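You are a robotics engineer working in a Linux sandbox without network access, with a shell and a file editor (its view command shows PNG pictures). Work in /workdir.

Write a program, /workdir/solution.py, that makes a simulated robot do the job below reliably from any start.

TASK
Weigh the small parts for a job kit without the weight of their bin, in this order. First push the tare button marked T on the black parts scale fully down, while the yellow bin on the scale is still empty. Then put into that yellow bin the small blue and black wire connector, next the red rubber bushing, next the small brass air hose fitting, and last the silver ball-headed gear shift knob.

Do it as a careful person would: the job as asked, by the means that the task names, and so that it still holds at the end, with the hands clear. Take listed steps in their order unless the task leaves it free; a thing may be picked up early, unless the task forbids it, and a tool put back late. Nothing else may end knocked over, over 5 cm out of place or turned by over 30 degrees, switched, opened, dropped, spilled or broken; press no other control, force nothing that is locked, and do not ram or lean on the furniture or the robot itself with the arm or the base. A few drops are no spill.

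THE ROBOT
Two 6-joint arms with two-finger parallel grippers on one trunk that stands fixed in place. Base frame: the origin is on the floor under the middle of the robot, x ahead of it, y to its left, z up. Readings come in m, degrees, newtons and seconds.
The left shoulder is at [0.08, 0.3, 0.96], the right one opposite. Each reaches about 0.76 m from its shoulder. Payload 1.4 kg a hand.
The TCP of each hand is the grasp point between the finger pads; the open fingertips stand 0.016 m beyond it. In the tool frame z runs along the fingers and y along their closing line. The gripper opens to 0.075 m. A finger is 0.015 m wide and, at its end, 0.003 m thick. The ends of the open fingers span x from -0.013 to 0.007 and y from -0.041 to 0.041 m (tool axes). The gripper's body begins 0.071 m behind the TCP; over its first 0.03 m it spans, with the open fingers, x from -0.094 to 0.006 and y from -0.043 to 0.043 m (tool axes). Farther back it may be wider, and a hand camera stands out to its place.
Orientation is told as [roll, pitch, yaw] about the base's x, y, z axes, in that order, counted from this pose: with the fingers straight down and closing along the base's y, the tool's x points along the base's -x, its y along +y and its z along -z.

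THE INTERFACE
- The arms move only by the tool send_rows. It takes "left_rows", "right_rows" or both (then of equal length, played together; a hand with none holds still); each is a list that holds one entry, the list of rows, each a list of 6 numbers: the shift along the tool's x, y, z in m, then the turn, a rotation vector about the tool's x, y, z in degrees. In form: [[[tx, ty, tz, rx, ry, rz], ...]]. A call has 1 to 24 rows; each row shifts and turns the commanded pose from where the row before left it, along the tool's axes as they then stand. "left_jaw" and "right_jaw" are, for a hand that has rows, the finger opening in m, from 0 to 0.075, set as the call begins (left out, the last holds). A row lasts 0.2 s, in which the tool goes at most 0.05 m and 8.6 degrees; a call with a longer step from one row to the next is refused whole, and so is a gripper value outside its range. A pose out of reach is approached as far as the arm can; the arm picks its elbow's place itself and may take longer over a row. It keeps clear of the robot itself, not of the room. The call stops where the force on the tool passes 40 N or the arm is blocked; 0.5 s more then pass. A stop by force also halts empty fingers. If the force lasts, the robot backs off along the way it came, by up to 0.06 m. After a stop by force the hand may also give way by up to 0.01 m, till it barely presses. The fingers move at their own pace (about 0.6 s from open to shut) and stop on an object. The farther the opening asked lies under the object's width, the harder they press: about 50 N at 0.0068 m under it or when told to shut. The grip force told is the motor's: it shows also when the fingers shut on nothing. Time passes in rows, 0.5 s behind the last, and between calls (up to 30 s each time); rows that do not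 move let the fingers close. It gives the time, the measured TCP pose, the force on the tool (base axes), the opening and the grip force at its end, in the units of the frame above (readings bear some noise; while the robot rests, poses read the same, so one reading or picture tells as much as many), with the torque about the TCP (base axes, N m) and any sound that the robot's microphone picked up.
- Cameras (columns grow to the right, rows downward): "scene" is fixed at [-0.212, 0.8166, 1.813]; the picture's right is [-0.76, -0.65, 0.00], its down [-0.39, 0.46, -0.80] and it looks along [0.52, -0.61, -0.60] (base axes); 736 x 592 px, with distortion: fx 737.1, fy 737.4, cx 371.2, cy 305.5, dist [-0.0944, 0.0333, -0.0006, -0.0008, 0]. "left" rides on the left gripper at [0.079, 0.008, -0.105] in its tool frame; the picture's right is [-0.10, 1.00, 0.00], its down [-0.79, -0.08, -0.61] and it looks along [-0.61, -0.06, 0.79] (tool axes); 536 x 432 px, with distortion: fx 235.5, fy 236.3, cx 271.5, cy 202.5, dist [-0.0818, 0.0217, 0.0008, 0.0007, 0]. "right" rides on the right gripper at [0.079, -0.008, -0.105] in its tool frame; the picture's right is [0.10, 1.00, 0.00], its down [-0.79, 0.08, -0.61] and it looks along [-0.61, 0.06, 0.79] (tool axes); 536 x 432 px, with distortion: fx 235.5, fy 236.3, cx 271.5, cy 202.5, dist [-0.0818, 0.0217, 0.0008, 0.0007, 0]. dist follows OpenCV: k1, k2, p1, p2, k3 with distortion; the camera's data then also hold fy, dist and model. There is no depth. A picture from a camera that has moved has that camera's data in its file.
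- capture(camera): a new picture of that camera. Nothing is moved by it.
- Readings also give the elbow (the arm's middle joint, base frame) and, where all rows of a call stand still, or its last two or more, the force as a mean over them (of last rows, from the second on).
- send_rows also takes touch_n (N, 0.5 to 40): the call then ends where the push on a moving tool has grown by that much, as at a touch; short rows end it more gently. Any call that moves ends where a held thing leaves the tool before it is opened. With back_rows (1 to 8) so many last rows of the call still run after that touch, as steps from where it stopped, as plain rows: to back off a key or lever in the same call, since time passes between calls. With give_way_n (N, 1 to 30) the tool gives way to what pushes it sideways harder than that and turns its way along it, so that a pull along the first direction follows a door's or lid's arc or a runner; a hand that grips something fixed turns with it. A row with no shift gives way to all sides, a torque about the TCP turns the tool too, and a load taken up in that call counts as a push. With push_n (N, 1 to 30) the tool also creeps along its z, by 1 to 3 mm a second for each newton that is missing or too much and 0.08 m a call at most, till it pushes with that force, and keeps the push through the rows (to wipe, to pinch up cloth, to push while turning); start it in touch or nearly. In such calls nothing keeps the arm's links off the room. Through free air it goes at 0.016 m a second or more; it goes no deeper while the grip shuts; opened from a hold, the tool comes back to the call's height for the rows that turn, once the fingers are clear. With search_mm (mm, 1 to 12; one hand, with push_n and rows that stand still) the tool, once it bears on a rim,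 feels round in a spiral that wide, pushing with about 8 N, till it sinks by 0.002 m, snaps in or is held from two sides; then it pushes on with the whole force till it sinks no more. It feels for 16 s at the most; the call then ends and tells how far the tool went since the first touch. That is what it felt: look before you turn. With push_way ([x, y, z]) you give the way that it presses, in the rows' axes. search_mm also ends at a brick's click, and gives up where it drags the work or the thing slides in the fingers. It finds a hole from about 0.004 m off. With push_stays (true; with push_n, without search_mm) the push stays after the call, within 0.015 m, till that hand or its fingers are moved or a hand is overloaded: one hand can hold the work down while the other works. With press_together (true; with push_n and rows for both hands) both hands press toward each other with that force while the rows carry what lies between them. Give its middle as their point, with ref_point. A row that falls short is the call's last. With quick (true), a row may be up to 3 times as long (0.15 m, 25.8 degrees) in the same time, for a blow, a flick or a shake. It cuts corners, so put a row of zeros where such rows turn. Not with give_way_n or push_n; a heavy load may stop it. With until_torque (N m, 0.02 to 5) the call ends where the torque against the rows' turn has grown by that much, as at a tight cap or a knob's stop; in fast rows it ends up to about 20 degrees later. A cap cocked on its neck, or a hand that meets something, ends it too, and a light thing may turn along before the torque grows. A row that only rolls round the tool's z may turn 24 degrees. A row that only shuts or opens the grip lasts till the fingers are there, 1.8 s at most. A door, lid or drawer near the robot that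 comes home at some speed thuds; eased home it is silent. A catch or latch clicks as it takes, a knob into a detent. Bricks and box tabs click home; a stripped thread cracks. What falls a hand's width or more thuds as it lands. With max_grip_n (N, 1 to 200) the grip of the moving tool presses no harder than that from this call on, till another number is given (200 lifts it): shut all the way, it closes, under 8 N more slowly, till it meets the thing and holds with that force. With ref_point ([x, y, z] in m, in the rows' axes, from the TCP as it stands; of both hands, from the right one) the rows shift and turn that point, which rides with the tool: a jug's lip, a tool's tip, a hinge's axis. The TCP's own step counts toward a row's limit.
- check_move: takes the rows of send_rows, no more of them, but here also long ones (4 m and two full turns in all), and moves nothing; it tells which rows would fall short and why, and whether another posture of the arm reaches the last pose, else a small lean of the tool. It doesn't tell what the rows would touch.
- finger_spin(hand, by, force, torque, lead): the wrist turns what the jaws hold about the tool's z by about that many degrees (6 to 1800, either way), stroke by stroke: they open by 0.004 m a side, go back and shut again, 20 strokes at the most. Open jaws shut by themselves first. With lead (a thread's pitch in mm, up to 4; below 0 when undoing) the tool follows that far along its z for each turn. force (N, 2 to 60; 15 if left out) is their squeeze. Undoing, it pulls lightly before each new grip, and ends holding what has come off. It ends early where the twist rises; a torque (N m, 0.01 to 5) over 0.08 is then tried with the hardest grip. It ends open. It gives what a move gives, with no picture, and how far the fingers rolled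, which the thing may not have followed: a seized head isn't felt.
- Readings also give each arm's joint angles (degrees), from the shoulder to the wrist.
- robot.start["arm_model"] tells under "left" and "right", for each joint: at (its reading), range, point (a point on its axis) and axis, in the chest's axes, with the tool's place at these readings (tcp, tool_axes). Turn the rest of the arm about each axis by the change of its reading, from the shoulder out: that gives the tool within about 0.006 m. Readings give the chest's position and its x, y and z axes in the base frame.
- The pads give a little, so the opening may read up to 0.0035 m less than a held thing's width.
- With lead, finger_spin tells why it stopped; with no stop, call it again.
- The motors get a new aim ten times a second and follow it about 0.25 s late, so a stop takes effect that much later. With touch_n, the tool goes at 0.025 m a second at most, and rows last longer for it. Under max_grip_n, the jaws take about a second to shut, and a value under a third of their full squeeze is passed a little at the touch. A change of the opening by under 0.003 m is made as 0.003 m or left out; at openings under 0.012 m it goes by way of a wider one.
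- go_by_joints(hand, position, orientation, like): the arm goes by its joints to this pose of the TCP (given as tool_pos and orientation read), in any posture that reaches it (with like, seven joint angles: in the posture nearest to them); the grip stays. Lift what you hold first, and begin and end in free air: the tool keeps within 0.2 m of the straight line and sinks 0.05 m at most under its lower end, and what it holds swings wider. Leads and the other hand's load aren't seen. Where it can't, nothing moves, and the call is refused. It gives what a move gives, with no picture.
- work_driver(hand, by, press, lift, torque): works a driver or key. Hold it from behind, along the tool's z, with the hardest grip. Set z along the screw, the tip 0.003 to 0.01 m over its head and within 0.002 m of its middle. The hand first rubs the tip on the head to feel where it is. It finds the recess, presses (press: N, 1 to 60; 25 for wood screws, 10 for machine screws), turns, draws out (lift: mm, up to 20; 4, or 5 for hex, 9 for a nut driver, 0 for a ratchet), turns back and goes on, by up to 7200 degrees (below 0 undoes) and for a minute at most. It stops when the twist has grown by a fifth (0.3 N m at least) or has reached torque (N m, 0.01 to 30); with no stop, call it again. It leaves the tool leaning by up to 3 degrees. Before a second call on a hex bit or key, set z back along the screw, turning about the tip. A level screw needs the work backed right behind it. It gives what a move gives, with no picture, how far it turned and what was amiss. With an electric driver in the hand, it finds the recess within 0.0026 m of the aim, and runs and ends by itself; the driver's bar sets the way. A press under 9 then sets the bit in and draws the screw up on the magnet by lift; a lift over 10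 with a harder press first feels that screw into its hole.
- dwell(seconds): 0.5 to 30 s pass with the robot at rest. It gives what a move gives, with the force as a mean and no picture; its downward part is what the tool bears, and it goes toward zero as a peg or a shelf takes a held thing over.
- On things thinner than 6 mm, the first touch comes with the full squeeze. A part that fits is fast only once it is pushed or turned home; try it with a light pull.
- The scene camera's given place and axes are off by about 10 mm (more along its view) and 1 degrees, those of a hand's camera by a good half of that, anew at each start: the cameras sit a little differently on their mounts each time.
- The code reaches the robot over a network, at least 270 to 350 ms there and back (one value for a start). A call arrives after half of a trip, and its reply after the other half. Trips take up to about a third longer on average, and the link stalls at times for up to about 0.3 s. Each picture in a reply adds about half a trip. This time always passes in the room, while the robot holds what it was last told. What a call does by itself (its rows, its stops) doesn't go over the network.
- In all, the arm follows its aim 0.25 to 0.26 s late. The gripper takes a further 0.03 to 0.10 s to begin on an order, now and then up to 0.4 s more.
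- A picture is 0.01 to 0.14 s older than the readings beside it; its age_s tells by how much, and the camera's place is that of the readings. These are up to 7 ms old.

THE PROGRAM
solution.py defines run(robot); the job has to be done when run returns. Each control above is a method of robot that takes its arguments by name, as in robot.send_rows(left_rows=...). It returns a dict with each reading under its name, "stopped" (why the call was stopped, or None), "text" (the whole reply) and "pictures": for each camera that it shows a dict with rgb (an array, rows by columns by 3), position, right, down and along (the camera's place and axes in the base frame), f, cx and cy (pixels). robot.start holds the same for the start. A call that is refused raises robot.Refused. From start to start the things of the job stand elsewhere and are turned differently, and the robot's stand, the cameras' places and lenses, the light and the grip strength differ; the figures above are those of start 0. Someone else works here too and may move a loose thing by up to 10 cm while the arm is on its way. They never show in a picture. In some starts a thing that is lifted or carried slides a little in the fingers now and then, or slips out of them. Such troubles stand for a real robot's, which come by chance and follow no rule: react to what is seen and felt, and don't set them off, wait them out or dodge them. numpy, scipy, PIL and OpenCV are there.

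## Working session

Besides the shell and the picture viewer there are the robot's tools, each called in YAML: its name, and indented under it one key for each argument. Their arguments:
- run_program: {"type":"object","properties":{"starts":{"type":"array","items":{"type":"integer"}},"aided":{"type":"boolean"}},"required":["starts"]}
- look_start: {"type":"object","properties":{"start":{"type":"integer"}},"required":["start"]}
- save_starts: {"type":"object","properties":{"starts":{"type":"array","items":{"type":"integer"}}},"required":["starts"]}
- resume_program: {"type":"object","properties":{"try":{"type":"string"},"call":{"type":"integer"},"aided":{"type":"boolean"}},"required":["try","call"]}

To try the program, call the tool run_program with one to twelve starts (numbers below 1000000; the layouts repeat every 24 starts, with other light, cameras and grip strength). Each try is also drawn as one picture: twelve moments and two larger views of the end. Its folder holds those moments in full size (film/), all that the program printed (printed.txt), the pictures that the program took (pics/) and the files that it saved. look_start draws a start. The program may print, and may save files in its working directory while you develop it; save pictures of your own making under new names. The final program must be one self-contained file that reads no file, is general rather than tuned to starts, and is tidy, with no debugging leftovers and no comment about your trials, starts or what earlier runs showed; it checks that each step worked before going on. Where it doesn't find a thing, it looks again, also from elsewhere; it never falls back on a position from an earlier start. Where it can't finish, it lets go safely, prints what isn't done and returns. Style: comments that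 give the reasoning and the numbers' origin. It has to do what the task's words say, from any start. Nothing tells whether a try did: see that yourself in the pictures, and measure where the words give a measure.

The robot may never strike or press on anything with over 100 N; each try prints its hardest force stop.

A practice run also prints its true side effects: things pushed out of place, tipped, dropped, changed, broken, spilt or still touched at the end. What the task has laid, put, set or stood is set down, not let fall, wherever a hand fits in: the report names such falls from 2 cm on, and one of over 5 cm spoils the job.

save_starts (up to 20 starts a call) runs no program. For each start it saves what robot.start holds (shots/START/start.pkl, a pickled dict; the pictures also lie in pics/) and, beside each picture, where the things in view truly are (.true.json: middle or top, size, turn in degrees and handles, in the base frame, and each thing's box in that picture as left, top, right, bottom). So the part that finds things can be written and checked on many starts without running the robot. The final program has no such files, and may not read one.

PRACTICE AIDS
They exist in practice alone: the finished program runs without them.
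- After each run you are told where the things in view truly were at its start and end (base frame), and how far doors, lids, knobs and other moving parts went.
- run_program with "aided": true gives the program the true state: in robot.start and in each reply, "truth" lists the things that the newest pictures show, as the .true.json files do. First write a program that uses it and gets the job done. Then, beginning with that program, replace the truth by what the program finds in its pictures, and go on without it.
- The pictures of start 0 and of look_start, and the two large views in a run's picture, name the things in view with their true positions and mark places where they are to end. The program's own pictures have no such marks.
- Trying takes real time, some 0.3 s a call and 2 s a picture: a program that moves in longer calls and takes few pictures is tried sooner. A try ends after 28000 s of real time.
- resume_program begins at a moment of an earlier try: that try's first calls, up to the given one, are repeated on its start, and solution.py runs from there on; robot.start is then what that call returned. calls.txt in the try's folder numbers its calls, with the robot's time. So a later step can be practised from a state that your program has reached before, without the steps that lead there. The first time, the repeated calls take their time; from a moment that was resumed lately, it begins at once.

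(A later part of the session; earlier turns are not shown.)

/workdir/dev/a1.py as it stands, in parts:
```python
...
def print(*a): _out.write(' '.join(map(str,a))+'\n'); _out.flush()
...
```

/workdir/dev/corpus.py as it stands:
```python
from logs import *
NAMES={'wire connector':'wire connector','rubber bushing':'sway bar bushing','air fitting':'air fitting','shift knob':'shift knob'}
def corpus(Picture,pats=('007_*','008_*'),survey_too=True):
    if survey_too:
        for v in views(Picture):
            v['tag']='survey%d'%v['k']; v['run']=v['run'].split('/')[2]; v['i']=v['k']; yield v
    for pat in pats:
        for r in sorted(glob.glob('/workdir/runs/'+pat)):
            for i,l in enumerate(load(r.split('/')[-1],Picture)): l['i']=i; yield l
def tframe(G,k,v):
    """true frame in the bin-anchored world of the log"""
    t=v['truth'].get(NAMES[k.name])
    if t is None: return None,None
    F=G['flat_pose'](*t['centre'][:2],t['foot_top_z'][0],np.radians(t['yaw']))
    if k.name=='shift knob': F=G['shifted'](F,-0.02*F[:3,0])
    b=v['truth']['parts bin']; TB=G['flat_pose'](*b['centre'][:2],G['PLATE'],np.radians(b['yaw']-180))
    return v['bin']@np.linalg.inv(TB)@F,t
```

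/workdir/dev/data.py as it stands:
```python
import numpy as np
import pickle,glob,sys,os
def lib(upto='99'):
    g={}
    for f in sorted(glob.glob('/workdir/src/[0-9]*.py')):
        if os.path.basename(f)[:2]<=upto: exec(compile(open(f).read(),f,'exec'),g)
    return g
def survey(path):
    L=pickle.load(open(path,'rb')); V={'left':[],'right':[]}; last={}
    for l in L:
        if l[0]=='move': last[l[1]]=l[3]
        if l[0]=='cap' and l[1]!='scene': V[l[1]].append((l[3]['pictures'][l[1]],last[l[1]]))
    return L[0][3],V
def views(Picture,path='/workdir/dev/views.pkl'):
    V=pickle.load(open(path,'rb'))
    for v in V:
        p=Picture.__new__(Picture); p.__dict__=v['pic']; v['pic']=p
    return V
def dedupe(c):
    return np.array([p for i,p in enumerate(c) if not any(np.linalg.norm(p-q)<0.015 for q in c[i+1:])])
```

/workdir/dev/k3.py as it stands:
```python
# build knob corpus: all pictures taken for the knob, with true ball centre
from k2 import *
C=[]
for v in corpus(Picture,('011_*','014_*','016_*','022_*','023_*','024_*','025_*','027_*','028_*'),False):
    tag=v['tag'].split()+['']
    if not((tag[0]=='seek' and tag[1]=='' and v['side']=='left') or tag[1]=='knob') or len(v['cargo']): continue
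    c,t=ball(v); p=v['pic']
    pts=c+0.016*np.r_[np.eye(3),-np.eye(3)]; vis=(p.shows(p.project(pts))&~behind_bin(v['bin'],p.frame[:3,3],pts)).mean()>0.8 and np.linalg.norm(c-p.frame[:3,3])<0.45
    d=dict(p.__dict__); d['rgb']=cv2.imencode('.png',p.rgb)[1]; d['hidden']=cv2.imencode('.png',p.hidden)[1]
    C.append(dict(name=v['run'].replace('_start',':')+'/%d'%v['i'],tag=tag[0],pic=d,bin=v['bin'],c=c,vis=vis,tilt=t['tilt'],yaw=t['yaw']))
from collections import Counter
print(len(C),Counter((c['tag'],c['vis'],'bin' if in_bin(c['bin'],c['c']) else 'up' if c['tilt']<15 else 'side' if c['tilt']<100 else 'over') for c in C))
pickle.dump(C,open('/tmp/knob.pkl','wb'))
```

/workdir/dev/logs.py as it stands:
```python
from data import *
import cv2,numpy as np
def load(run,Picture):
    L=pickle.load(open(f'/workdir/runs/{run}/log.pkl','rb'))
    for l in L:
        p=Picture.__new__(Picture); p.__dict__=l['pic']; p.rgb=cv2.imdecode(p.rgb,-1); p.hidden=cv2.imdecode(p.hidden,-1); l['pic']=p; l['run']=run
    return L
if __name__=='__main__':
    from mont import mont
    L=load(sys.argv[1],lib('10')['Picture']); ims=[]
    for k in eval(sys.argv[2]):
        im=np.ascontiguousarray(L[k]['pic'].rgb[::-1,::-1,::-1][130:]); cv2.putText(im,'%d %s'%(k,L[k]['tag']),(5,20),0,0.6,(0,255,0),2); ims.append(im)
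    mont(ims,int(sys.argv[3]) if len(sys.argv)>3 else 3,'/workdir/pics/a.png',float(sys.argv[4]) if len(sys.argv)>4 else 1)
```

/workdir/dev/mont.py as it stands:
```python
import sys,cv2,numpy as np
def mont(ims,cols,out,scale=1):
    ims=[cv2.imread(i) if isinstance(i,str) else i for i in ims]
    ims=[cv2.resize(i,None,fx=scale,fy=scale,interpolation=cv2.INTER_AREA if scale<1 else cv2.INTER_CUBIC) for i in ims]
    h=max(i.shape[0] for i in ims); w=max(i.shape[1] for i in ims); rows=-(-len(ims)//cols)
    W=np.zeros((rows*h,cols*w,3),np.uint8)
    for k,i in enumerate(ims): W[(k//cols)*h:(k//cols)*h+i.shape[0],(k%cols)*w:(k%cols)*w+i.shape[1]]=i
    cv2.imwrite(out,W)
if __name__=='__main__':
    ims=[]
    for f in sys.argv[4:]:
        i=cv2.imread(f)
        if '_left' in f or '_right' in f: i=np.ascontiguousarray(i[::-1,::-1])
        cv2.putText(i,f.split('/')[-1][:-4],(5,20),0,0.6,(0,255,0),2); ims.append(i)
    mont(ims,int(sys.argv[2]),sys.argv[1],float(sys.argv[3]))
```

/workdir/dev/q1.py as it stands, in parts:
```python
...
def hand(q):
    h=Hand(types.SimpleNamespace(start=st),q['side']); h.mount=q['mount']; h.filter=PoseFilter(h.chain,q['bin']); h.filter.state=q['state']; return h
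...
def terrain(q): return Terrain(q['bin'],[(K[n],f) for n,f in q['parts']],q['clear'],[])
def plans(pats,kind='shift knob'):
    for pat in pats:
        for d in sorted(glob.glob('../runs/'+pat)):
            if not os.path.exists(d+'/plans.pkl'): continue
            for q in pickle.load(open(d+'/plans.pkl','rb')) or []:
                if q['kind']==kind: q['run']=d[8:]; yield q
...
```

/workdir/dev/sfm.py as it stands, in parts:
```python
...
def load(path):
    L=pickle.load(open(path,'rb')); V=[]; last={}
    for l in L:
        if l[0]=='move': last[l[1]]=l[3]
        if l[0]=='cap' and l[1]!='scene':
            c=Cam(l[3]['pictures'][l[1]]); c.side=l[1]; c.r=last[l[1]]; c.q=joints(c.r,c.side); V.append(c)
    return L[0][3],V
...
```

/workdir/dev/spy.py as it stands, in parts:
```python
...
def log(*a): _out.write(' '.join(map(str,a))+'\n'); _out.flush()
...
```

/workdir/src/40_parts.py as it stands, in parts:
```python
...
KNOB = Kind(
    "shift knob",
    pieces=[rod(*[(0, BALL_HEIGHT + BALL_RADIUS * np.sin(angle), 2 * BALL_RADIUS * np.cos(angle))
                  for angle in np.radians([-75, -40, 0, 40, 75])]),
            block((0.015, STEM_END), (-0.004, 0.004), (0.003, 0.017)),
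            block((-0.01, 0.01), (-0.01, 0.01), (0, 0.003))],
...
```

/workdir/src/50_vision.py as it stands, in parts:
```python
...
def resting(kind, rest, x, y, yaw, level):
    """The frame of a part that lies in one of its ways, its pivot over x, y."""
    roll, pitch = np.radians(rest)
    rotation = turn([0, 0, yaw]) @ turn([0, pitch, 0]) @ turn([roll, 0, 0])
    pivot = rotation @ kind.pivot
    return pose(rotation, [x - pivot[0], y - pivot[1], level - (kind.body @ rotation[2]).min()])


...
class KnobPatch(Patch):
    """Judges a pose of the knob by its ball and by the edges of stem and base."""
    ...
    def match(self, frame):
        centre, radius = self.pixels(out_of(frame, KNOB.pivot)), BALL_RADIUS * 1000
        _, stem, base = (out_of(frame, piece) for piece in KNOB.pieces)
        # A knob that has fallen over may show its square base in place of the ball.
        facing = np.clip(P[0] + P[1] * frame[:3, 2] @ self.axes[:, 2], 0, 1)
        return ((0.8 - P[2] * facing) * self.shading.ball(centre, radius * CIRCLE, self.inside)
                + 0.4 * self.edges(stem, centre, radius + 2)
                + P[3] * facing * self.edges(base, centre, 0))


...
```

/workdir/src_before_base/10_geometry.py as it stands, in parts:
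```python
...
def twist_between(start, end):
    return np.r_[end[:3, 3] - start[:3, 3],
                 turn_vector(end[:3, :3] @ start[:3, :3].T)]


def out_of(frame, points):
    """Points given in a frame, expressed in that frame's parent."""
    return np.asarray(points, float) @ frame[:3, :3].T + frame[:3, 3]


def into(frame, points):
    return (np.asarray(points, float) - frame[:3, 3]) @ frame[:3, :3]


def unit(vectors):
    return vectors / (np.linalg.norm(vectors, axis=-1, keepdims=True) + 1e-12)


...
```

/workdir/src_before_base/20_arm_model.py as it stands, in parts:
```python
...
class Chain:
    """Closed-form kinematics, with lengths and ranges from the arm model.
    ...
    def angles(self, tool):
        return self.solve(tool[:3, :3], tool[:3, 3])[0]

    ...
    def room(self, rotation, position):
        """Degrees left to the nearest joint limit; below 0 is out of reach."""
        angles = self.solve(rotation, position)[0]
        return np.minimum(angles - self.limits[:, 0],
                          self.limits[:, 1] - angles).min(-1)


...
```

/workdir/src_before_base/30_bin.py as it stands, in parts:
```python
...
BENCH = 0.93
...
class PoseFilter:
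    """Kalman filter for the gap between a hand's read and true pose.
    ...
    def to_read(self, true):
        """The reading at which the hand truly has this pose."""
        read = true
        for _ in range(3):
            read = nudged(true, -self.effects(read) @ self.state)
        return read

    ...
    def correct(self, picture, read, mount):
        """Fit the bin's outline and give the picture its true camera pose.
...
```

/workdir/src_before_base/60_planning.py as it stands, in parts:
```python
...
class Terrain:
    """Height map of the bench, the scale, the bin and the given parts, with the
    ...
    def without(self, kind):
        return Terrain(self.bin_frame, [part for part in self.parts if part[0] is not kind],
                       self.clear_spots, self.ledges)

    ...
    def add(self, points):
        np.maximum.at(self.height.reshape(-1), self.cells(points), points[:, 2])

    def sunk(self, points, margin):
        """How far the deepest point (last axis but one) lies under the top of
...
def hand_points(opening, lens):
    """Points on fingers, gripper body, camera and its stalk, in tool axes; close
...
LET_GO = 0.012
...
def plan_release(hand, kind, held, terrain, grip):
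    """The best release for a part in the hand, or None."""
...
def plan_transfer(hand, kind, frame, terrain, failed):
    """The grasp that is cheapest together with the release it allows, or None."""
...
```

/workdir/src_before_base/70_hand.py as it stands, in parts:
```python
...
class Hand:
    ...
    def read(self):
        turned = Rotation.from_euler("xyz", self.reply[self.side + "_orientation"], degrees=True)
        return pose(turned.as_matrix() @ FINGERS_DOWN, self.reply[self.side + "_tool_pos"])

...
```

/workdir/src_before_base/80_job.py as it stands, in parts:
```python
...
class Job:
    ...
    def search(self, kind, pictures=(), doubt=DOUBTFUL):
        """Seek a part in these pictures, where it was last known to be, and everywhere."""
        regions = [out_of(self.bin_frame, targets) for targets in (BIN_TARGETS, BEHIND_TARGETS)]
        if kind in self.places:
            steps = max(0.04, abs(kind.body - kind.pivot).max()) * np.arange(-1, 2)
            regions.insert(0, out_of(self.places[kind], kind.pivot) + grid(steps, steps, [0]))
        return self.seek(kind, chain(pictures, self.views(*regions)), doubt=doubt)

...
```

View /workdir/pics/a.png

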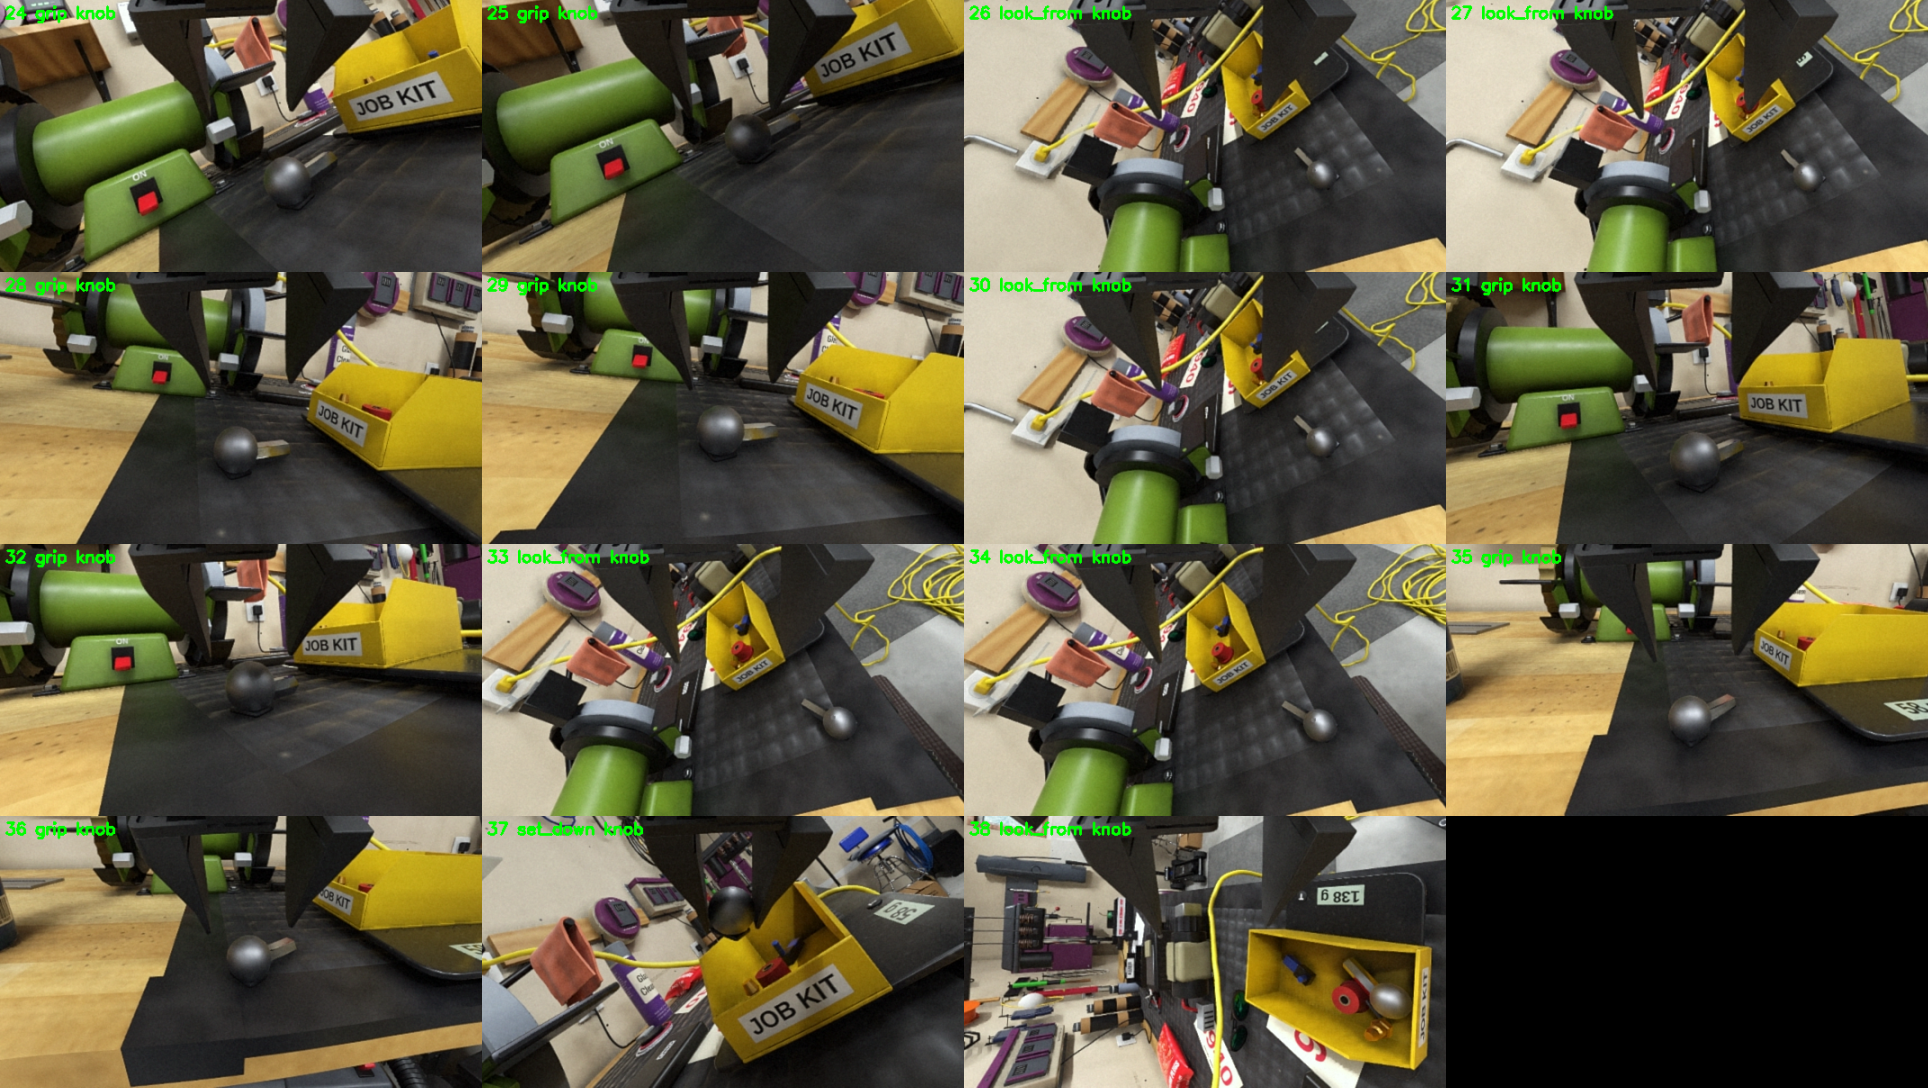

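```bash
cd /workdir/dev; grep -l nobin ../runs/0[12]*/out.txt | while read f; do echo $f $(grep nobin $f | awk '{print $2"/"$4}'); done; cat > k6.py <<'E'
from corpus import *; G=lib('70'); globals().update(G)
st=pickle.load(open('/workdir/shots/0/start.pkl','rb'))
L=load(sys.argv[1],Picture)
for i in eval(sys.argv[2]):
    v=L[i]; ch=Chain(st,v['side']); p=v['pic']; F=PoseFilter(ch,v['bin']); F.state=v['state'].copy(); told=p.frame.copy()
    F.covariance=np.diag(F.SPREAD**2); n=F.correct(p,v['read'],v['mount'])
    print(i,'angles',ch.angles(v['read']).round(1),'read',v['read'][:3,3].round(4),'cam',told[:3,3].round(3),'n',n,'refit',(twist_between(told,p.frame)*[1e3,1e3,1e3,57,57,57]).round(1))
print(ch.limits.round())
E
python k6.py 028_start355744 "[24,25,28,29,31,32]"; python k6.py 025_start912256 "[31,32,34,35]"; grep -n "capture" ../runs/028_start355744/calls.txt | sed -n 30,36p; tail -60 ../runs/028_start355744/calls.txt | head -5
```

```text
../runs/012_start25/out.txt 15/grip 20/grip
../runs/012_start27/out.txt 20/grip
../runs/012_start29/out.txt 26/grip 27/grip
../runs/012_start31/out.txt 15/grip 20/grip
../runs/012_start36/out.txt 25/grip
../runs/012_start65/out.txt 19/grip 20/grip 28/grip 29/look_from 30/grip 31/grip 32/set_down 33/set_down 38/grip
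../runs/014_start113/out.txt 27/grip
../runs/014_start60/out.txt 25/grip
../runs/014_start89/out.txt 25/grip
../runs/015_start52/out.txt 19/set_down 26/set_down 31/grip 32/grip 33/set_down 34/set_down 40/set_down 47/set_down 58/grip
../runs/015_start55/out.txt 11/set_down 26/grip 27/grip
../runs/015_start56/out.txt 9/grip 10/grip 19/grip
../runs/015_start57/out.txt 9/grip 23/grip 24/grip
../runs/015_start59/out.txt 10/grip 16/grip
../runs/016_start62/out.txt 14/grip 15/grip
../runs/016_start66/out.txt 18/grip
../runs/016_start88/out.txt 14/grip 22/look_from
../runs/022_start77/out.txt 26/grip
../runs/022_start88/out.txt 14/grip
../runs/023_start48007/out.txt 15/grip
../runs/023_start734771/out.txt 15/grip
../runs/023_start740178/out.txt 15/grip
../runs/024_start62/out.txt 15/grip
../runs/025_start175242/out.txt 15/grip
../runs/025_start360651/out.txt 23/set_down 33/grip 34/grip
../runs/025_start503333/out.txt 25/grip
../runs/025_start78611/out.txt 10/grip 15/grip
../runs/025_start90679/out.txt 15/grip
../runs/025_start912256/out.txt 26/grip
../runs/027_start360651/out.txt 12/set_down 13/look_from
../runs/028_start250986/out.txt 16/grip
../runs/028_start355744/out.txt 29/grip
24 angles [-19.6  48.9  36.3  36.3  11.2  15.5] read [0.6857 0.1236 0.9954] cam [0.555 0.193 0.998] n 47 refit [-4.7 -2.8 -3.4 -0.8 -0.5  1.4]
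25 angles [-20.   53.8  32.8  38.1  11.6  15.3] read [0.6896 0.1188 0.9624] cam [0.559 0.187 0.971] n 26 refit [ 1.8 -1.6 -0.7 -0.2  0.2 -0.4]
28 angles [-14.6  50.   22.9  65.3  -1.7 -13.8] read [0.6286 0.1361 0.9968] cam [0.487 0.181 1.027] n 119 refit [-2.1 -1.2 -0.1  0.1 -0.2  0.5]
29 angles [-14.5  61.8   6.1  74.8  -2.2 -13.8] read [0.6348 0.1341 0.9632] cam [0.495 0.178 0.989] n 71 refit [ 1.6 -3.2 21.8 -0.8 -5.3  0.4]
31 angles [-15.5  38.7  49.6  40.2  -4.4   4. ] read [0.6333 0.1308 0.9897] cam [0.505 0.204 1.   ] n 127 refit [-0.3 -1.3  0.8  0.1  0.1  0.2]
32 angles [-15.   41.7  49.4  40.   -5.2   4. ] read [0.6363 0.1331 0.9613] cam [0.509 0.208 0.976] n 0 refit [-0.5 -0.1  0.2 -0.   0.2  0.1]
[[-173.  148.]
 [ -88.  118.]
 [  14.  161.]
 [ -74.  102.]
 [ -88.   88.]
 [-118.  118.]]
31 angles [-15.6  52.5  23.9  51.1  14.7 -29.9] read [0.6841 0.1474 1.0027] cam [0.557 0.132 0.998] n 29 refit [-7.4 11.9  9.3  1.4  0.9 -1.9]
32 angles [-15.7  57.   19.6  53.8  14.9 -30.1] read [0.6873 0.1467 0.9777] cam [0.56  0.131 0.981] n 25 refit [-6.7 12.3  5.   0.6  0.5 -2. ]
34 angles [-15.9  54.7  19.8  54.1  14.7 -30.3] read [0.684  0.1443 1.0002] cam [0.556 0.129 1.   ] n 29 refit [-7.7 11.4  8.7  1.3  0.7 -1.8]
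35 angles [-15.8  61.6  11.4  60.1  15.6 -30.3] read [0.685  0.1479 0.9676] cam [0.561 0.131 0.977] n 0 refit [-2.8  0.7 -1.6  0.3  1.2  0.1]
[[-173.  148.]
 [ -88.  118.]
 [  14.  161.]
 [ -74.  102.]
 [ -88.   88.]
 [-118.  118.]]
118:118 254.4 s capture
120:120 257.4 s capture
123:123 270.6 s capture
125:125 274.3 s capture
129:129 283.9 s capture
132:132 296.2 s capture
134:134 298.5 s capture
110 242.1 s send_rows
111 243.3 s send_rows
112 244.4 s send_rows
113 245.5 s send_rows
114 246.8 s send_rows
```

```bash
cd /workdir
python - <<'E'
import glob,re
rows=[]
for f in sorted(glob.glob('/workdir/runs/02[2-8]_*/out.txt')):
    n=int(f.split('start')[1].split('/')[0]); t=open(f).read()
    b=re.search(r'bin \(\[(\d+), (-?\d+)\]',t)
    falls=re.findall(r'set down (\w)\w+ (h\S+ t\S+ r\S+) room(\d+) \[(-?\d+), (-?\d+), \S+ yaw (\S+) tilt (\S+) fall (-?\d+)',t)
    rows.append((int(b[1])//25,n%24,n,' '.join('%s(%s,%s)%s'%(x[0],x[3],x[4],x[7]) for x in falls),falls[-1][1],'yaw',falls[-1][5],b[1],b[2]))
for r in sorted(rows): print(*r[1:])
E
cat dev/q1.py dev/q3.py
```

```text
18 175242 r(-1,-49)8 r(17,3)4 l(12,40)9 l(-23,44)8 h-47 t40 r-44 yaw 106 550 -10
18 250986 r(6,-50)6 r(14,23)6 l(-15,-14)9 l(-10,57)20 h-19 t51 r-46 yaw 151 550 -9
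18 740178 r(3,-47)6 r(20,7)7 l(-16,17)9 l(-2,50)19 h-17 t58 r-23 yaw 152 551 -9
18 740178 r(6,-49)6 r(14,17)5 l(-15,-19)9 l(-24,43)14 h-56 t53 r-50 yaw 103 551 -9
6 768846 r(7,-56)17 r(18,4)12 l(-13,38)9 l(-5,55)16 h-14 t39 r-40 yaw 152 597 40
6 836070 r(6,-56)17 r(18,-2)10 l(-6,41)10 l(-3,53)15 h-14 t38 r-40 yaw 149 599 40
11 78611 r(-7,-25)10 r(17,13)5 l(28,-50)10 l(-3,55)11 h-31 t39 r-38 yaw 42 598 -6
13 83965 r(5,-43)9 r(18,9)9 l(-15,34)9 l(5,55)14 h-36 t42 r-36 yaw 38 599 37
13 83965 r(6,-44)10 r(18,7)8 l(8,53)9 l(-8,53)19 h-22 t40 r-25 yaw 57 598 37
13 680773 r(7,-40)10 r(16,11)8 l(21,-60)11 l(-4,51)17 h-51 t42 r-56 yaw 37 599 36
14 62 r(19,-48)8 r(16,24)6 l(6,62)11 l(-19,47)20 h-37 t55 r-37 yaw 116 599 -67
14 249110 r(17,-48)10 r(11,12)5 l(18,57)10 l(-12,47)20 h-34 t56 r-35 yaw 123 598 -64
15 180471 r(5,-48)15 r(23,4)12 l(-10,18)9 l(-5,55)15 h-22 t41 r-9 yaw 155 597 39
15 505143 r(6,-49)11 r(20,15)7 l(-8,-12)10 l(-7,56)20 h-26 t51 r-9 yaw 163 599 38
17 359537 r(9,-41)13 r(18,14)9 l(-1,-53)8 l(-2,-16)13 h-40 t48 r-31 yaw 114 599 38
17 691025 r(9,-48)19 r(18,-11)8 l(0,28)9 l(0,50)11 h-17 t52 r-41 yaw 140 598 36
19 300019 r(11,-48)13 r(13,23)8 l(-7,-13)10 l(-12,54)21 h-25 t39 r-36 yaw 145 599 36
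19 390235 r(6,-50)14 r(15,18)9 l(-8,-17)10 l(0,54)13 h-30 t35 r-33 yaw 41 599 36
0 404160 r(3,-29)14 r(15,11)6 l(11,-59)11 l(5,59)10 h1 t47 r-18 yaw 161 600 40
0 616896 r(0,-46)14 r(17,3)7 l(-2,48)10 l(4,53)13 h-9 t50 r-20 yaw 158 600 40
4 566308 r(18,-48)12 r(14,17)6 l(-10,-15)11 l(6,54)20 h-79 t70 r2 yaw 105 601 -18
4 566308 r(21,-48)9 r(8,20)6 h27 t48 r19 yaw -72 601 -18
4 963412 r(7,-49)9 r(20,4)5 l(20,50)9 l(-1,-51)16 l(2,-51)17 h-42 t59 r-21 yaw -177 601 -18
7 48007 r(0,-49)7 r(14,17)5 l(15,60)10 l(-11,53)20 h-42 t49 r-46 yaw 55 600 -64
7 90679 r(1,-50)8 r(14,17)6 l(12,62)10 l(-12,53)19 h-33 t47 r-43 yaw 59 601 -64
11 734771 r(6,-34)12 r(15,11)8 l(12,57)10 l(-11,50)21 h-15 t44 r-4 yaw 127 600 -8
12 394116 r(10,-46)15 r(18,-25)14 l(1,16)9 l(3,39)19 h-15 t51 r-12 yaw -166 603 -57
12 394116 r(13,-33)12 r(12,12)8 l(12,58)10 l(2,-17)19 h-39 t60 r-18 yaw 174 603 -56
12 394116 r(9,-47)16 r(13,-25)14 l(0,17)9 l(1,33)10 h-8 t51 r-15 yaw -166 603 -56
12 753972 r(6,-46)15 r(12,-26)14 l(18,32)10 l(-1,58)11 h-63 t59 r11 yaw 162 604 -57
17 89 r(7,-46)18 r(19,16)7 l(26,-60)10 l(-2,-13)11 h-32 t44 r-24 yaw 115 600 37
17 587177 r(4,-47)19 r(19,6)9 l(-14,22)9 l(6,61)7 h15 t46 r-18 yaw 154 600 36
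2 48122 r(16,-25)19 r(14,4)21 l(25,50)9 l(3,52)16 h-27 t49 r-32 yaw 57 648 37
3 75 r(17,-50)10 r(15,14)6 l(19,59)20 l(-13,62)24 h-34 t60 r-57 yaw 34 649 -107
3 229803 r(12,-51)12 r(18,9)8 l(18,55)17 r(10,-11)27 h22 t45 r17 yaw -34 648 -111
3 360651 r(18,-48)10 r(18,26)8 l(-7,64)18 l(-24,315)-14 l(-6,65)18 l(9,58)31 h-19 t65 r-43 yaw 22 646 -112
3 360651 r(19,-50)10 r(-63,-195)-16 r(13,-59)24 r(18,-24)13 l(22,49)16 l(1,62)25 h-41 t60 r-81 yaw 32 647 -113
3 882243 r(12,-43)13 r(18,30)9 l(17,67)19 r(9,-40)21 h13 t43 r11 yaw -52 648 -112
5 77 r(3,-30)12 r(17,12)6 l(21,59)11 l(1,53)19 h-38 t60 r-26 yaw 56 647 -62
5 304037 r(4,-42)11 r(12,8)8 l(21,51)11 l(-5,57)20 h-34 t53 r-49 yaw 51 646 -63
5 503333 r(5,-40)12 r(23,0)7 l(21,48)10 l(-6,44)19 h-35 t58 r-32 yaw 105 648 -63
5 503333 r(6,-41)12 r(17,10)8 l(18,57)11 l(-5,49)21 h-34 t58 r-35 yaw 57 648 -63
1 73 r(5,-30)16 r(17,-7)19 l(22,45)10 l(-1,46)19 h-29 t56 r-70 yaw -161 653 -17
1 201649 r(9,-34)20 r(14,-14)19 l(24,45)10 l(-12,46)17 h-29 t57 r-36 yaw 123 652 -18
8 300032 r(12,-51)19 r(11,3)22 l(21,48)10 l(0,47)20 h-27 t54 r-39 yaw 118 650 40
8 380096 l(12,-39)18 r(17,-11)23 l(25,33)10 l(-6,44)18 h-33 t55 r-30 yaw 108 650 38
9 81 r(14,-8)15 r(17,14)19 l(15,62)12 l(-13,45)20 h-39 t58 r-37 yaw 104 650 -13
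9 426153 r(11,-31)19 r(14,-8)18 l(21,50)10 l(0,37)18 h-38 t60 r-26 yaw 101 652 -15
10 82 r(21,-48)8 r(17,16)10 l(22,61)13 l(-11,53)19 h-18 t63 r-31 yaw 149 652 -51
10 232402 r(16,-49)11 r(12,15)11 l(19,61)14 l(-13,47)22 h-27 t60 r-31 yaw 133 653 -52
16 88 r(8,-49)9 r(16,16)7 l(15,60)13 l(-14,63)28 h-68 t73 r36 yaw -158 652 -57
16 355744 r(6,-50)11 r(19,22)6 l(21,65)16 l(-2,50)35 h-50 t64 r35 yaw -121 654 -58
16 912256 r(11,-46)10 r(19,27)6 l(7,66)16 l(12,41)30 l(2,40)30 h-61 t69 r42 yaw -136 653 -59
16 912256 r(7,-47)9 r(10,14)9 l(19,60)16 l(-8,51)26 h-58 t68 r24 yaw -126 653 -58
# seat of the ball for every logged knob grasp
from data import *; globals().update(lib('70'))
import re,types
st=pickle.load(open('../shots/0/start.pkl','rb'))
def hand(q):
    h=Hand(types.SimpleNamespace(start=st),q['side']); h.mount=q['mount']; h.filter=PoseFilter(h.chain,q['bin']); h.filter.state=q['state']; return h
K={k.name:k for k in JOB_ORDER}
def terrain(q): return Terrain(q['bin'],[(K[n],f) for n,f in q['parts']],q['clear'],[])
def plans(pats,kind='shift knob'):
    for pat in pats:
        for d in sorted(glob.glob('../runs/'+pat)):
            if not os.path.exists(d+'/plans.pkl'): continue
            for q in pickle.load(open(d+'/plans.pkl','rb')) or []:
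                if q['kind']==kind: q['run']=d[8:]; yield q
if __name__=='__main__':
    seen=set()
    for q in plans(sys.argv[1:]):
        if q['run'] in seen or q['side']!='left': continue
        seen.add(q['run']); b=into(q['bin'],out_of(q['frame'],KNOB.pivot))
        if b[0]<0.0: continue
        g=plan_transfer(hand(q),KNOB,q['frame'],terrain(q),[])
        print(q['run'],'binx %.3f'%q['bin'][0,3],(b*1000).round(),g and ('%.1f'%g.price,(into(g.tool,out_of(q['frame'],KNOB.pivot))*1000).round(1)),'SLIP' if 'slipped' in open('../runs/'+q['run']+'/out.txt').read() else '',flush=True)
from q1 import *
for q in plans(['025_start360651','025_start503333','025_start912256']):
    if q['side']!='left' or q['run'] in globals().setdefault('seen',set()): continue
    seen.add(q['run']); h=hand(q); T=terrain(q).without(KNOB); F=q['frame']; u=unit((h.chain.root-F[:3,3])*[1,1,0]); out=[]
    for d in (.05,.07,.09,.11,.13):
        G=shifted(F,d*u); g=plan_transfer(h,KNOB,G,T,[]); r=plan_release(h,KNOB,np.linalg.inv(g.tool)@G,T,.032); out.append('%.2f: %.1f fall %d'%(d,g.price,r.fall*1000))
    print(q['run'],out)
```

```bash
cd /workdir/dev; sed -i 's/P\[0\] + P\[1\] \* frame/0.3 + frame/; s/P\[2\]/0.2/; s/P\[3\]/0.5/' ../src/50_vision.py; cat > q5.py <<'E'
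from q1 import *
seen=set()
for q in plans(sys.argv[1:]):
    if q['side']!='left' or q['run'] in seen: continue
    seen.add(q['run']); h=hand(q); T=terrain(q).without(KNOB); F=q['frame']; c=out_of(F,KNOB.pivot); u=unit((h.chain.root-F[:3,3])*[1,1,0])
    print(q['run'],'ball',(into(q['bin'],c)*1000).round(),'yaw %d'%np.degrees(np.arctan2(F[1,0],F[0,0])))
    for d in (0,.07,):
        out=[]
        for yaw in range(-180,180,30):
            G=resting(KNOB,(0,0),*(c+d*u)[:2],np.radians(yaw),BENCH); g=plan_transfer(h,KNOB,G,T,[])
            r=g and plan_release(h,KNOB,np.linalg.inv(g.tool)@G,T,g.grip); out.append('%d:%.1f/%d'%(yaw,g.price,r.fall*1000) if g else '%d:-'%yaw)
        print('  ',d,' '.join(out),flush=True)
E
(python q5.py 028_start355744 028_start229803 028_start250986 > /tmp/a.txt & python q5.py 028_start232402 028_start304037 025_start90679 > /tmp/b.txt; wait); cat /tmp/a.txt /tmp/b.txt
```

```text
028_start355744 ball [ 44. 174.   0.] yaw -79
   0 -180:18.1/32 -150:15.6/32 -120:15.4/30 -90:16.6/27 -60:18.1/28 -30:17.5/31 0:17.4/32 30:12.2/23 60:10.7/23 90:12.1/24 120:12.0/25 150:15.5/34
   0.07 -180:10.8/32 -150:8.7/25 -120:8.7/27 -90:9.4/28 -60:9.9/26 -30:12.7/34 0:13.2/34 30:8.0/24 60:8.3/24 90:8.2/24 120:8.3/25 150:9.4/26
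028_start229803 ball [ 43. 160.   0.] yaw 8
   0 -180:19.2/28 -150:20.0/34 -120:16.3/24 -90:15.1/22 -60:15.7/24 -30:17.9/24 0:18.5/27 30:15.7/23 60:14.6/20 90:14.0/21 120:14.6/23 150:16.7/27
   0.07 -180:10.9/28 -150:9.3/27 -120:8.8/27 -90:9.5/26 -60:10.2/27 -30:13.6/32 0:14.0/33 30:7.7/23 60:7.7/23 90:7.7/23 120:7.6/24 150:9.0/25
028_start250986 ball [ 42. 120.   0.] yaw 99
   0 -180:9.9/16 -150:8.2/17 -120:5.7/10 -90:5.4/11 -60:6.7/9 -30:7.6/13 0:6.2/13 30:6.2/13 60:6.6/12 90:7.1/13 120:8.5/18 150:9.9/19
   0.07 -180:4.4/16 -150:4.0/17 -120:3.7/8 -90:3.6/8 -60:4.0/10 -30:5.0/15 0:4.7/15 30:4.5/17 60:4.9/18 90:4.5/20 120:4.5/19 150:4.5/19
028_start232402 ball [-92. 131.   0.] yaw 151
   0 -180:6.1/20 -150:5.6/19 -120:5.9/19 -90:7.0/23 -60:7.6/23 -30:8.2/23 0:8.5/22 30:6.4/20 60:5.2/20 90:5.0/20 120:5.5/20 150:6.2/20
   0.07 -180:5.1/21 -150:5.4/19 -120:5.3/19 -90:5.5/18 -60:7.1/20 -30:5.7/20 0:5.4/23 30:5.4/22 60:5.5/23 90:4.8/22 120:4.7/21 150:4.8/20
028_start304037 ball [ 39. 125.   0.] yaw 45
   0 -180:11.2/24 -150:12.1/25 -120:11.4/23 -90:10.7/25 -60:12.7/24 -30:12.2/29 0:10.4/21 30:8.5/22 60:8.0/20 90:8.7/22 120:10.4/25 150:11.6/28
   0.07 -180:7.3/20 -150:7.3/20 -120:7.3/20 -90:7.8/23 -60:8.1/25 -30:11.4/26 0:7.8/20 30:6.1/21 60:5.7/21 90:5.6/20 120:5.8/19 150:6.7/23
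025_start90679 ball [ 12. 142.   0.] yaw 25
   0 -180:6.8/22 -150:6.3/22 -120:6.6/18 -90:7.4/23 -60:7.8/22 -30:8.7/25 0:7.4/21 30:6.0/20 60:5.4/21 90:5.3/20 120:6.6/24 150:7.1/23
   0.07 -180:5.4/20 -150:5.6/21 -120:5.4/20 -90:6.7/21 -60:7.4/22 -30:8.5/25 0:9.1/20 30:6.4/20 60:5.3/19 90:4.5/20 120:4.7/19 150:5.4/19
```

```bash
cd /workdir/dev; cat > q6.py <<'E'
from q1 import *
last={}
for q in plans(sys.argv[1:]):
    if q['side']=='left': last.setdefault(q['run'],q)
for q in last.values():
    h=hand(q); T=terrain(q).without(KNOB); F=q['frame']; out=[]
    for name,TT in (('parts',T),('empty',Terrain(q['bin'],[],q['clear'],[]))):
        g=plan_transfer(h,KNOB,F,TT,[]); held=np.linalg.inv(g.tool)@F; r=plan_release(h,KNOB,held,TT,g.grip)
        sh=hand_points(.032+LET_GO,h.lens); P=out_of(r.tool,sh); s=TT.sunk(P[:,None],0.004); k=s.argmax()
        out.append('%s %.1f/%d at %s ang %s lim tool%s bin%s %.0f part %.0f room %d'%(name,g.price,r.fall*1000,(into(q['bin'],r.tool[:3,3])*1000).round().astype(int),r.angles,(sh[k]*1000).round().astype(int),(into(q['bin'],P[k])*1000).round().astype(int),s[k]*1000,TT.sunk(out_of(r.tool@held,KNOB.body),.006)*1000,h.chain.room(*(lambda R:(R[:3,:3],R[:3,3]))(h.filter.to_read(r.tool)))))
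    print(q['run'],'\n   '+'\n   '.join(out),flush=True)
E
(python q6.py 028_start355744 028_start229803 028_start250986 024_start62 025_start505143 > /tmp/a.txt & python q6.py 028_start232402 028_start304037 025_start90679 024_start300019 023_start734771 > /tmp/b.txt; wait); cat /tmp/a.txt /tmp/b.txt
```

```text
028_start355744 
   parts 16.3/26 at [ 0 75 61] ang [-27  60  39] lim tool[  7 -30 -14] bin[-27  86  44] -3 part -1 room 14
   empty 14.6/20 at [ 6 67 51] ang [-24  60  27] lim tool[  7 -40 -38] bin[-45  87  44] -3 part -10 room 5
028_start229803 
   parts 18.6/29 at [-20  51  61] ang [ -3  62 -39] lim tool[  7  34 -22] bin[-33  87  46] -6 part -1 room 15
   empty 14.5/18 at [-14  51  54] ang [  6  59 -33] lim tool[  7  34 -22] bin[-31  86  44] -3 part -1 room 5
028_start250986 
   parts 7.7/17 at [-20  -1  50] ang [-39  58 -69] lim tool[-17  27   2] bin[ 1 15 33] -3 part -3 room 37
   empty 3.2/4 at [ 2 23 30] ang [ -3  39 -39] lim tool[ 4 24 16] bin[ 8 39  6] -3 part -1 room 25
024_start62 
   parts 4.7/20 at [-14  37  53] ang [  0  51 -30] lim tool[  7 -22 -38] bin[-49  35  80] -5 part -1 room 24
   empty 3.0/14 at [ 8 27 44] ang [  0  54 -24] lim tool[  7  43 -46] bin[-15  86  45] -4 part -1 room 18
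025_start505143 
   parts 4.1/19 at [ 0 47 50] ang [ -6  57 -21] lim tool[  7 -22 -54] bin[-49  48  83] -8 part -1 room 47
   empty 1.1/3 at [14 33 27] ang [  0  45 -18] lim tool[ 4 24 16] bin[25 52  9] -6 part -1 room 19
028_start232402 
   parts 6.2/20 at [-2 51 51] ang [ 18  64 -33] lim tool[  7  34 -22] bin[-25  84  44] -4 part -1 room 25
   empty 3.6/17 at [ 6 45 47] ang [  6  63 -30] lim tool[  7  37 -30] bin[-15  88  45] -4 part -1 room 17
028_start304037 
   parts 8.3/21 at [-14  39  56] ang [ -6  59 -39] lim tool[  7  37 -30] bin[-31  83  48] -7 part -1 room 14
   empty 7.5/18 at [ 6 33 51] ang [  0  64 -27] lim tool[  7 -22 -54] bin[-46  38  78] -3 part -1 room 17
025_start90679 
   parts 6.1/21 at [-20  39  57] ang [-21  54 -57] lim tool[  7  37 -30] bin[-34  83  45] -4 part -1 room 20
   empty 3.7/13 at [-14  39  42] ang [  0  46 -42] lim tool[  7  40 -38] bin[-42  87  44] -3 part -1 room 15
024_start300019 
   parts 5.0/20 at [-6 49 56] ang [  0  44 -21] lim tool[  4 -22  16] bin[-3 23 47] -17 part -1 room 20
   empty 1.4/7 at [-6 25 34] ang [ -9  43 -33] lim tool[ 4 24 16] bin[ 1 41 11] -8 part -1 room 17
023_start734771 
   parts 5.0/21 at [-12  41  57] ang [ 12  46 -15] lim tool[-5 24 16] bin[ 6 61 45] -4 part -1 room 16
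   empty 2.2/9 at [ 6 23 36] ang [  6  48 -24] lim tool[  7   4 -71] bin[-45  47  80] -5 part -1 room 16
```

```bash
cd /workdir; echo release; grep -h "set down" runs/02[2-8]_*/out.txt | grep -o "room[0-9]*" | sed 's/room//' | sort -n | uniq -c | head -16 | tr '\n' ';'; echo; echo grasp;  grep -h " plan price" runs/02[2-8]_*/out.txt | grep -o "room[0-9]*" | sed 's/room//' | sort -n | uniq -c | head -16 | tr '\n' ';'; cd dev; cat > k7.py <<'E'
from corpus import *; G=lib('70'); globals().update(G)
st=pickle.load(open('/workdir/shots/0/start.pkl','rb')); CH={s:Chain(st,s) for s in('left','right')}
R=[]
for r in sorted(glob.glob('/workdir/runs/02[2-8]_*/log.pkl')):
    for i,l in enumerate(pickle.load(open(r,'rb'))):
        R.append((CH[l['side']].angles(l['read'])[2],r.split('/')[3],i,l['tag'],l['pic']['lacks_bin']))
for r in sorted(R)[:25]: print('%.1f'%r[0],*r[1:])
print(len(R))
E
python k7.py
```

```text
release
      1 3;      6 4;     12 5;      3 6;      8 7;      7 8;      5 9;      9 10;     10 11;      6 12;     15 13;     11 14;      4 15;     17 16;     26 17;     34 18;
grasp
      3 4;      2 5;      3 6;      2 7;      4 8;      3 9;      2 10;      1 11;      2 12;      1 13;      1 14;      3 15;      5 17;     13 18;     16 19;     18 20;6.1 028_start355744 29 grip knob True
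11.4 025_start912256 35 grip knob False
16.0 022_start81 10 grip connector False
16.3 023_start390235 17 set_down bushing False
18.5 022_start73 11 set_down connector False
18.5 023_start836070 16 set_down bushing False
18.6 024_start83965 11 set_down connector False
18.6 028_start229803 29 grip knob False
19.3 028_start882243 28 grip knob False
19.4 028_start882243 34 set_down knob False
19.6 025_start912256 32 grip knob False
19.6 025_start426153 11 set_down connector False
19.6 028_start882243 29 grip knob False
19.7 027_start360651 35 set_down fitting False
19.8 027_start360651 23 set_down connector False
19.8 025_start912256 34 grip knob False
19.9 028_start380096 11 set_down connector False
20.0 025_start912256 23 set_down fitting False
20.0 028_start380096 10 grip connector False
20.1 025_start768846 16 set_down bushing False
20.1 028_start201649 16 set_down bushing False
20.1 025_start48122 16 set_down bushing False
20.5 022_start88 16 set_down bushing False
20.6 027_start503333 25 grip knob False
20.9 024_start300032 16 set_down bushing False
1784
```

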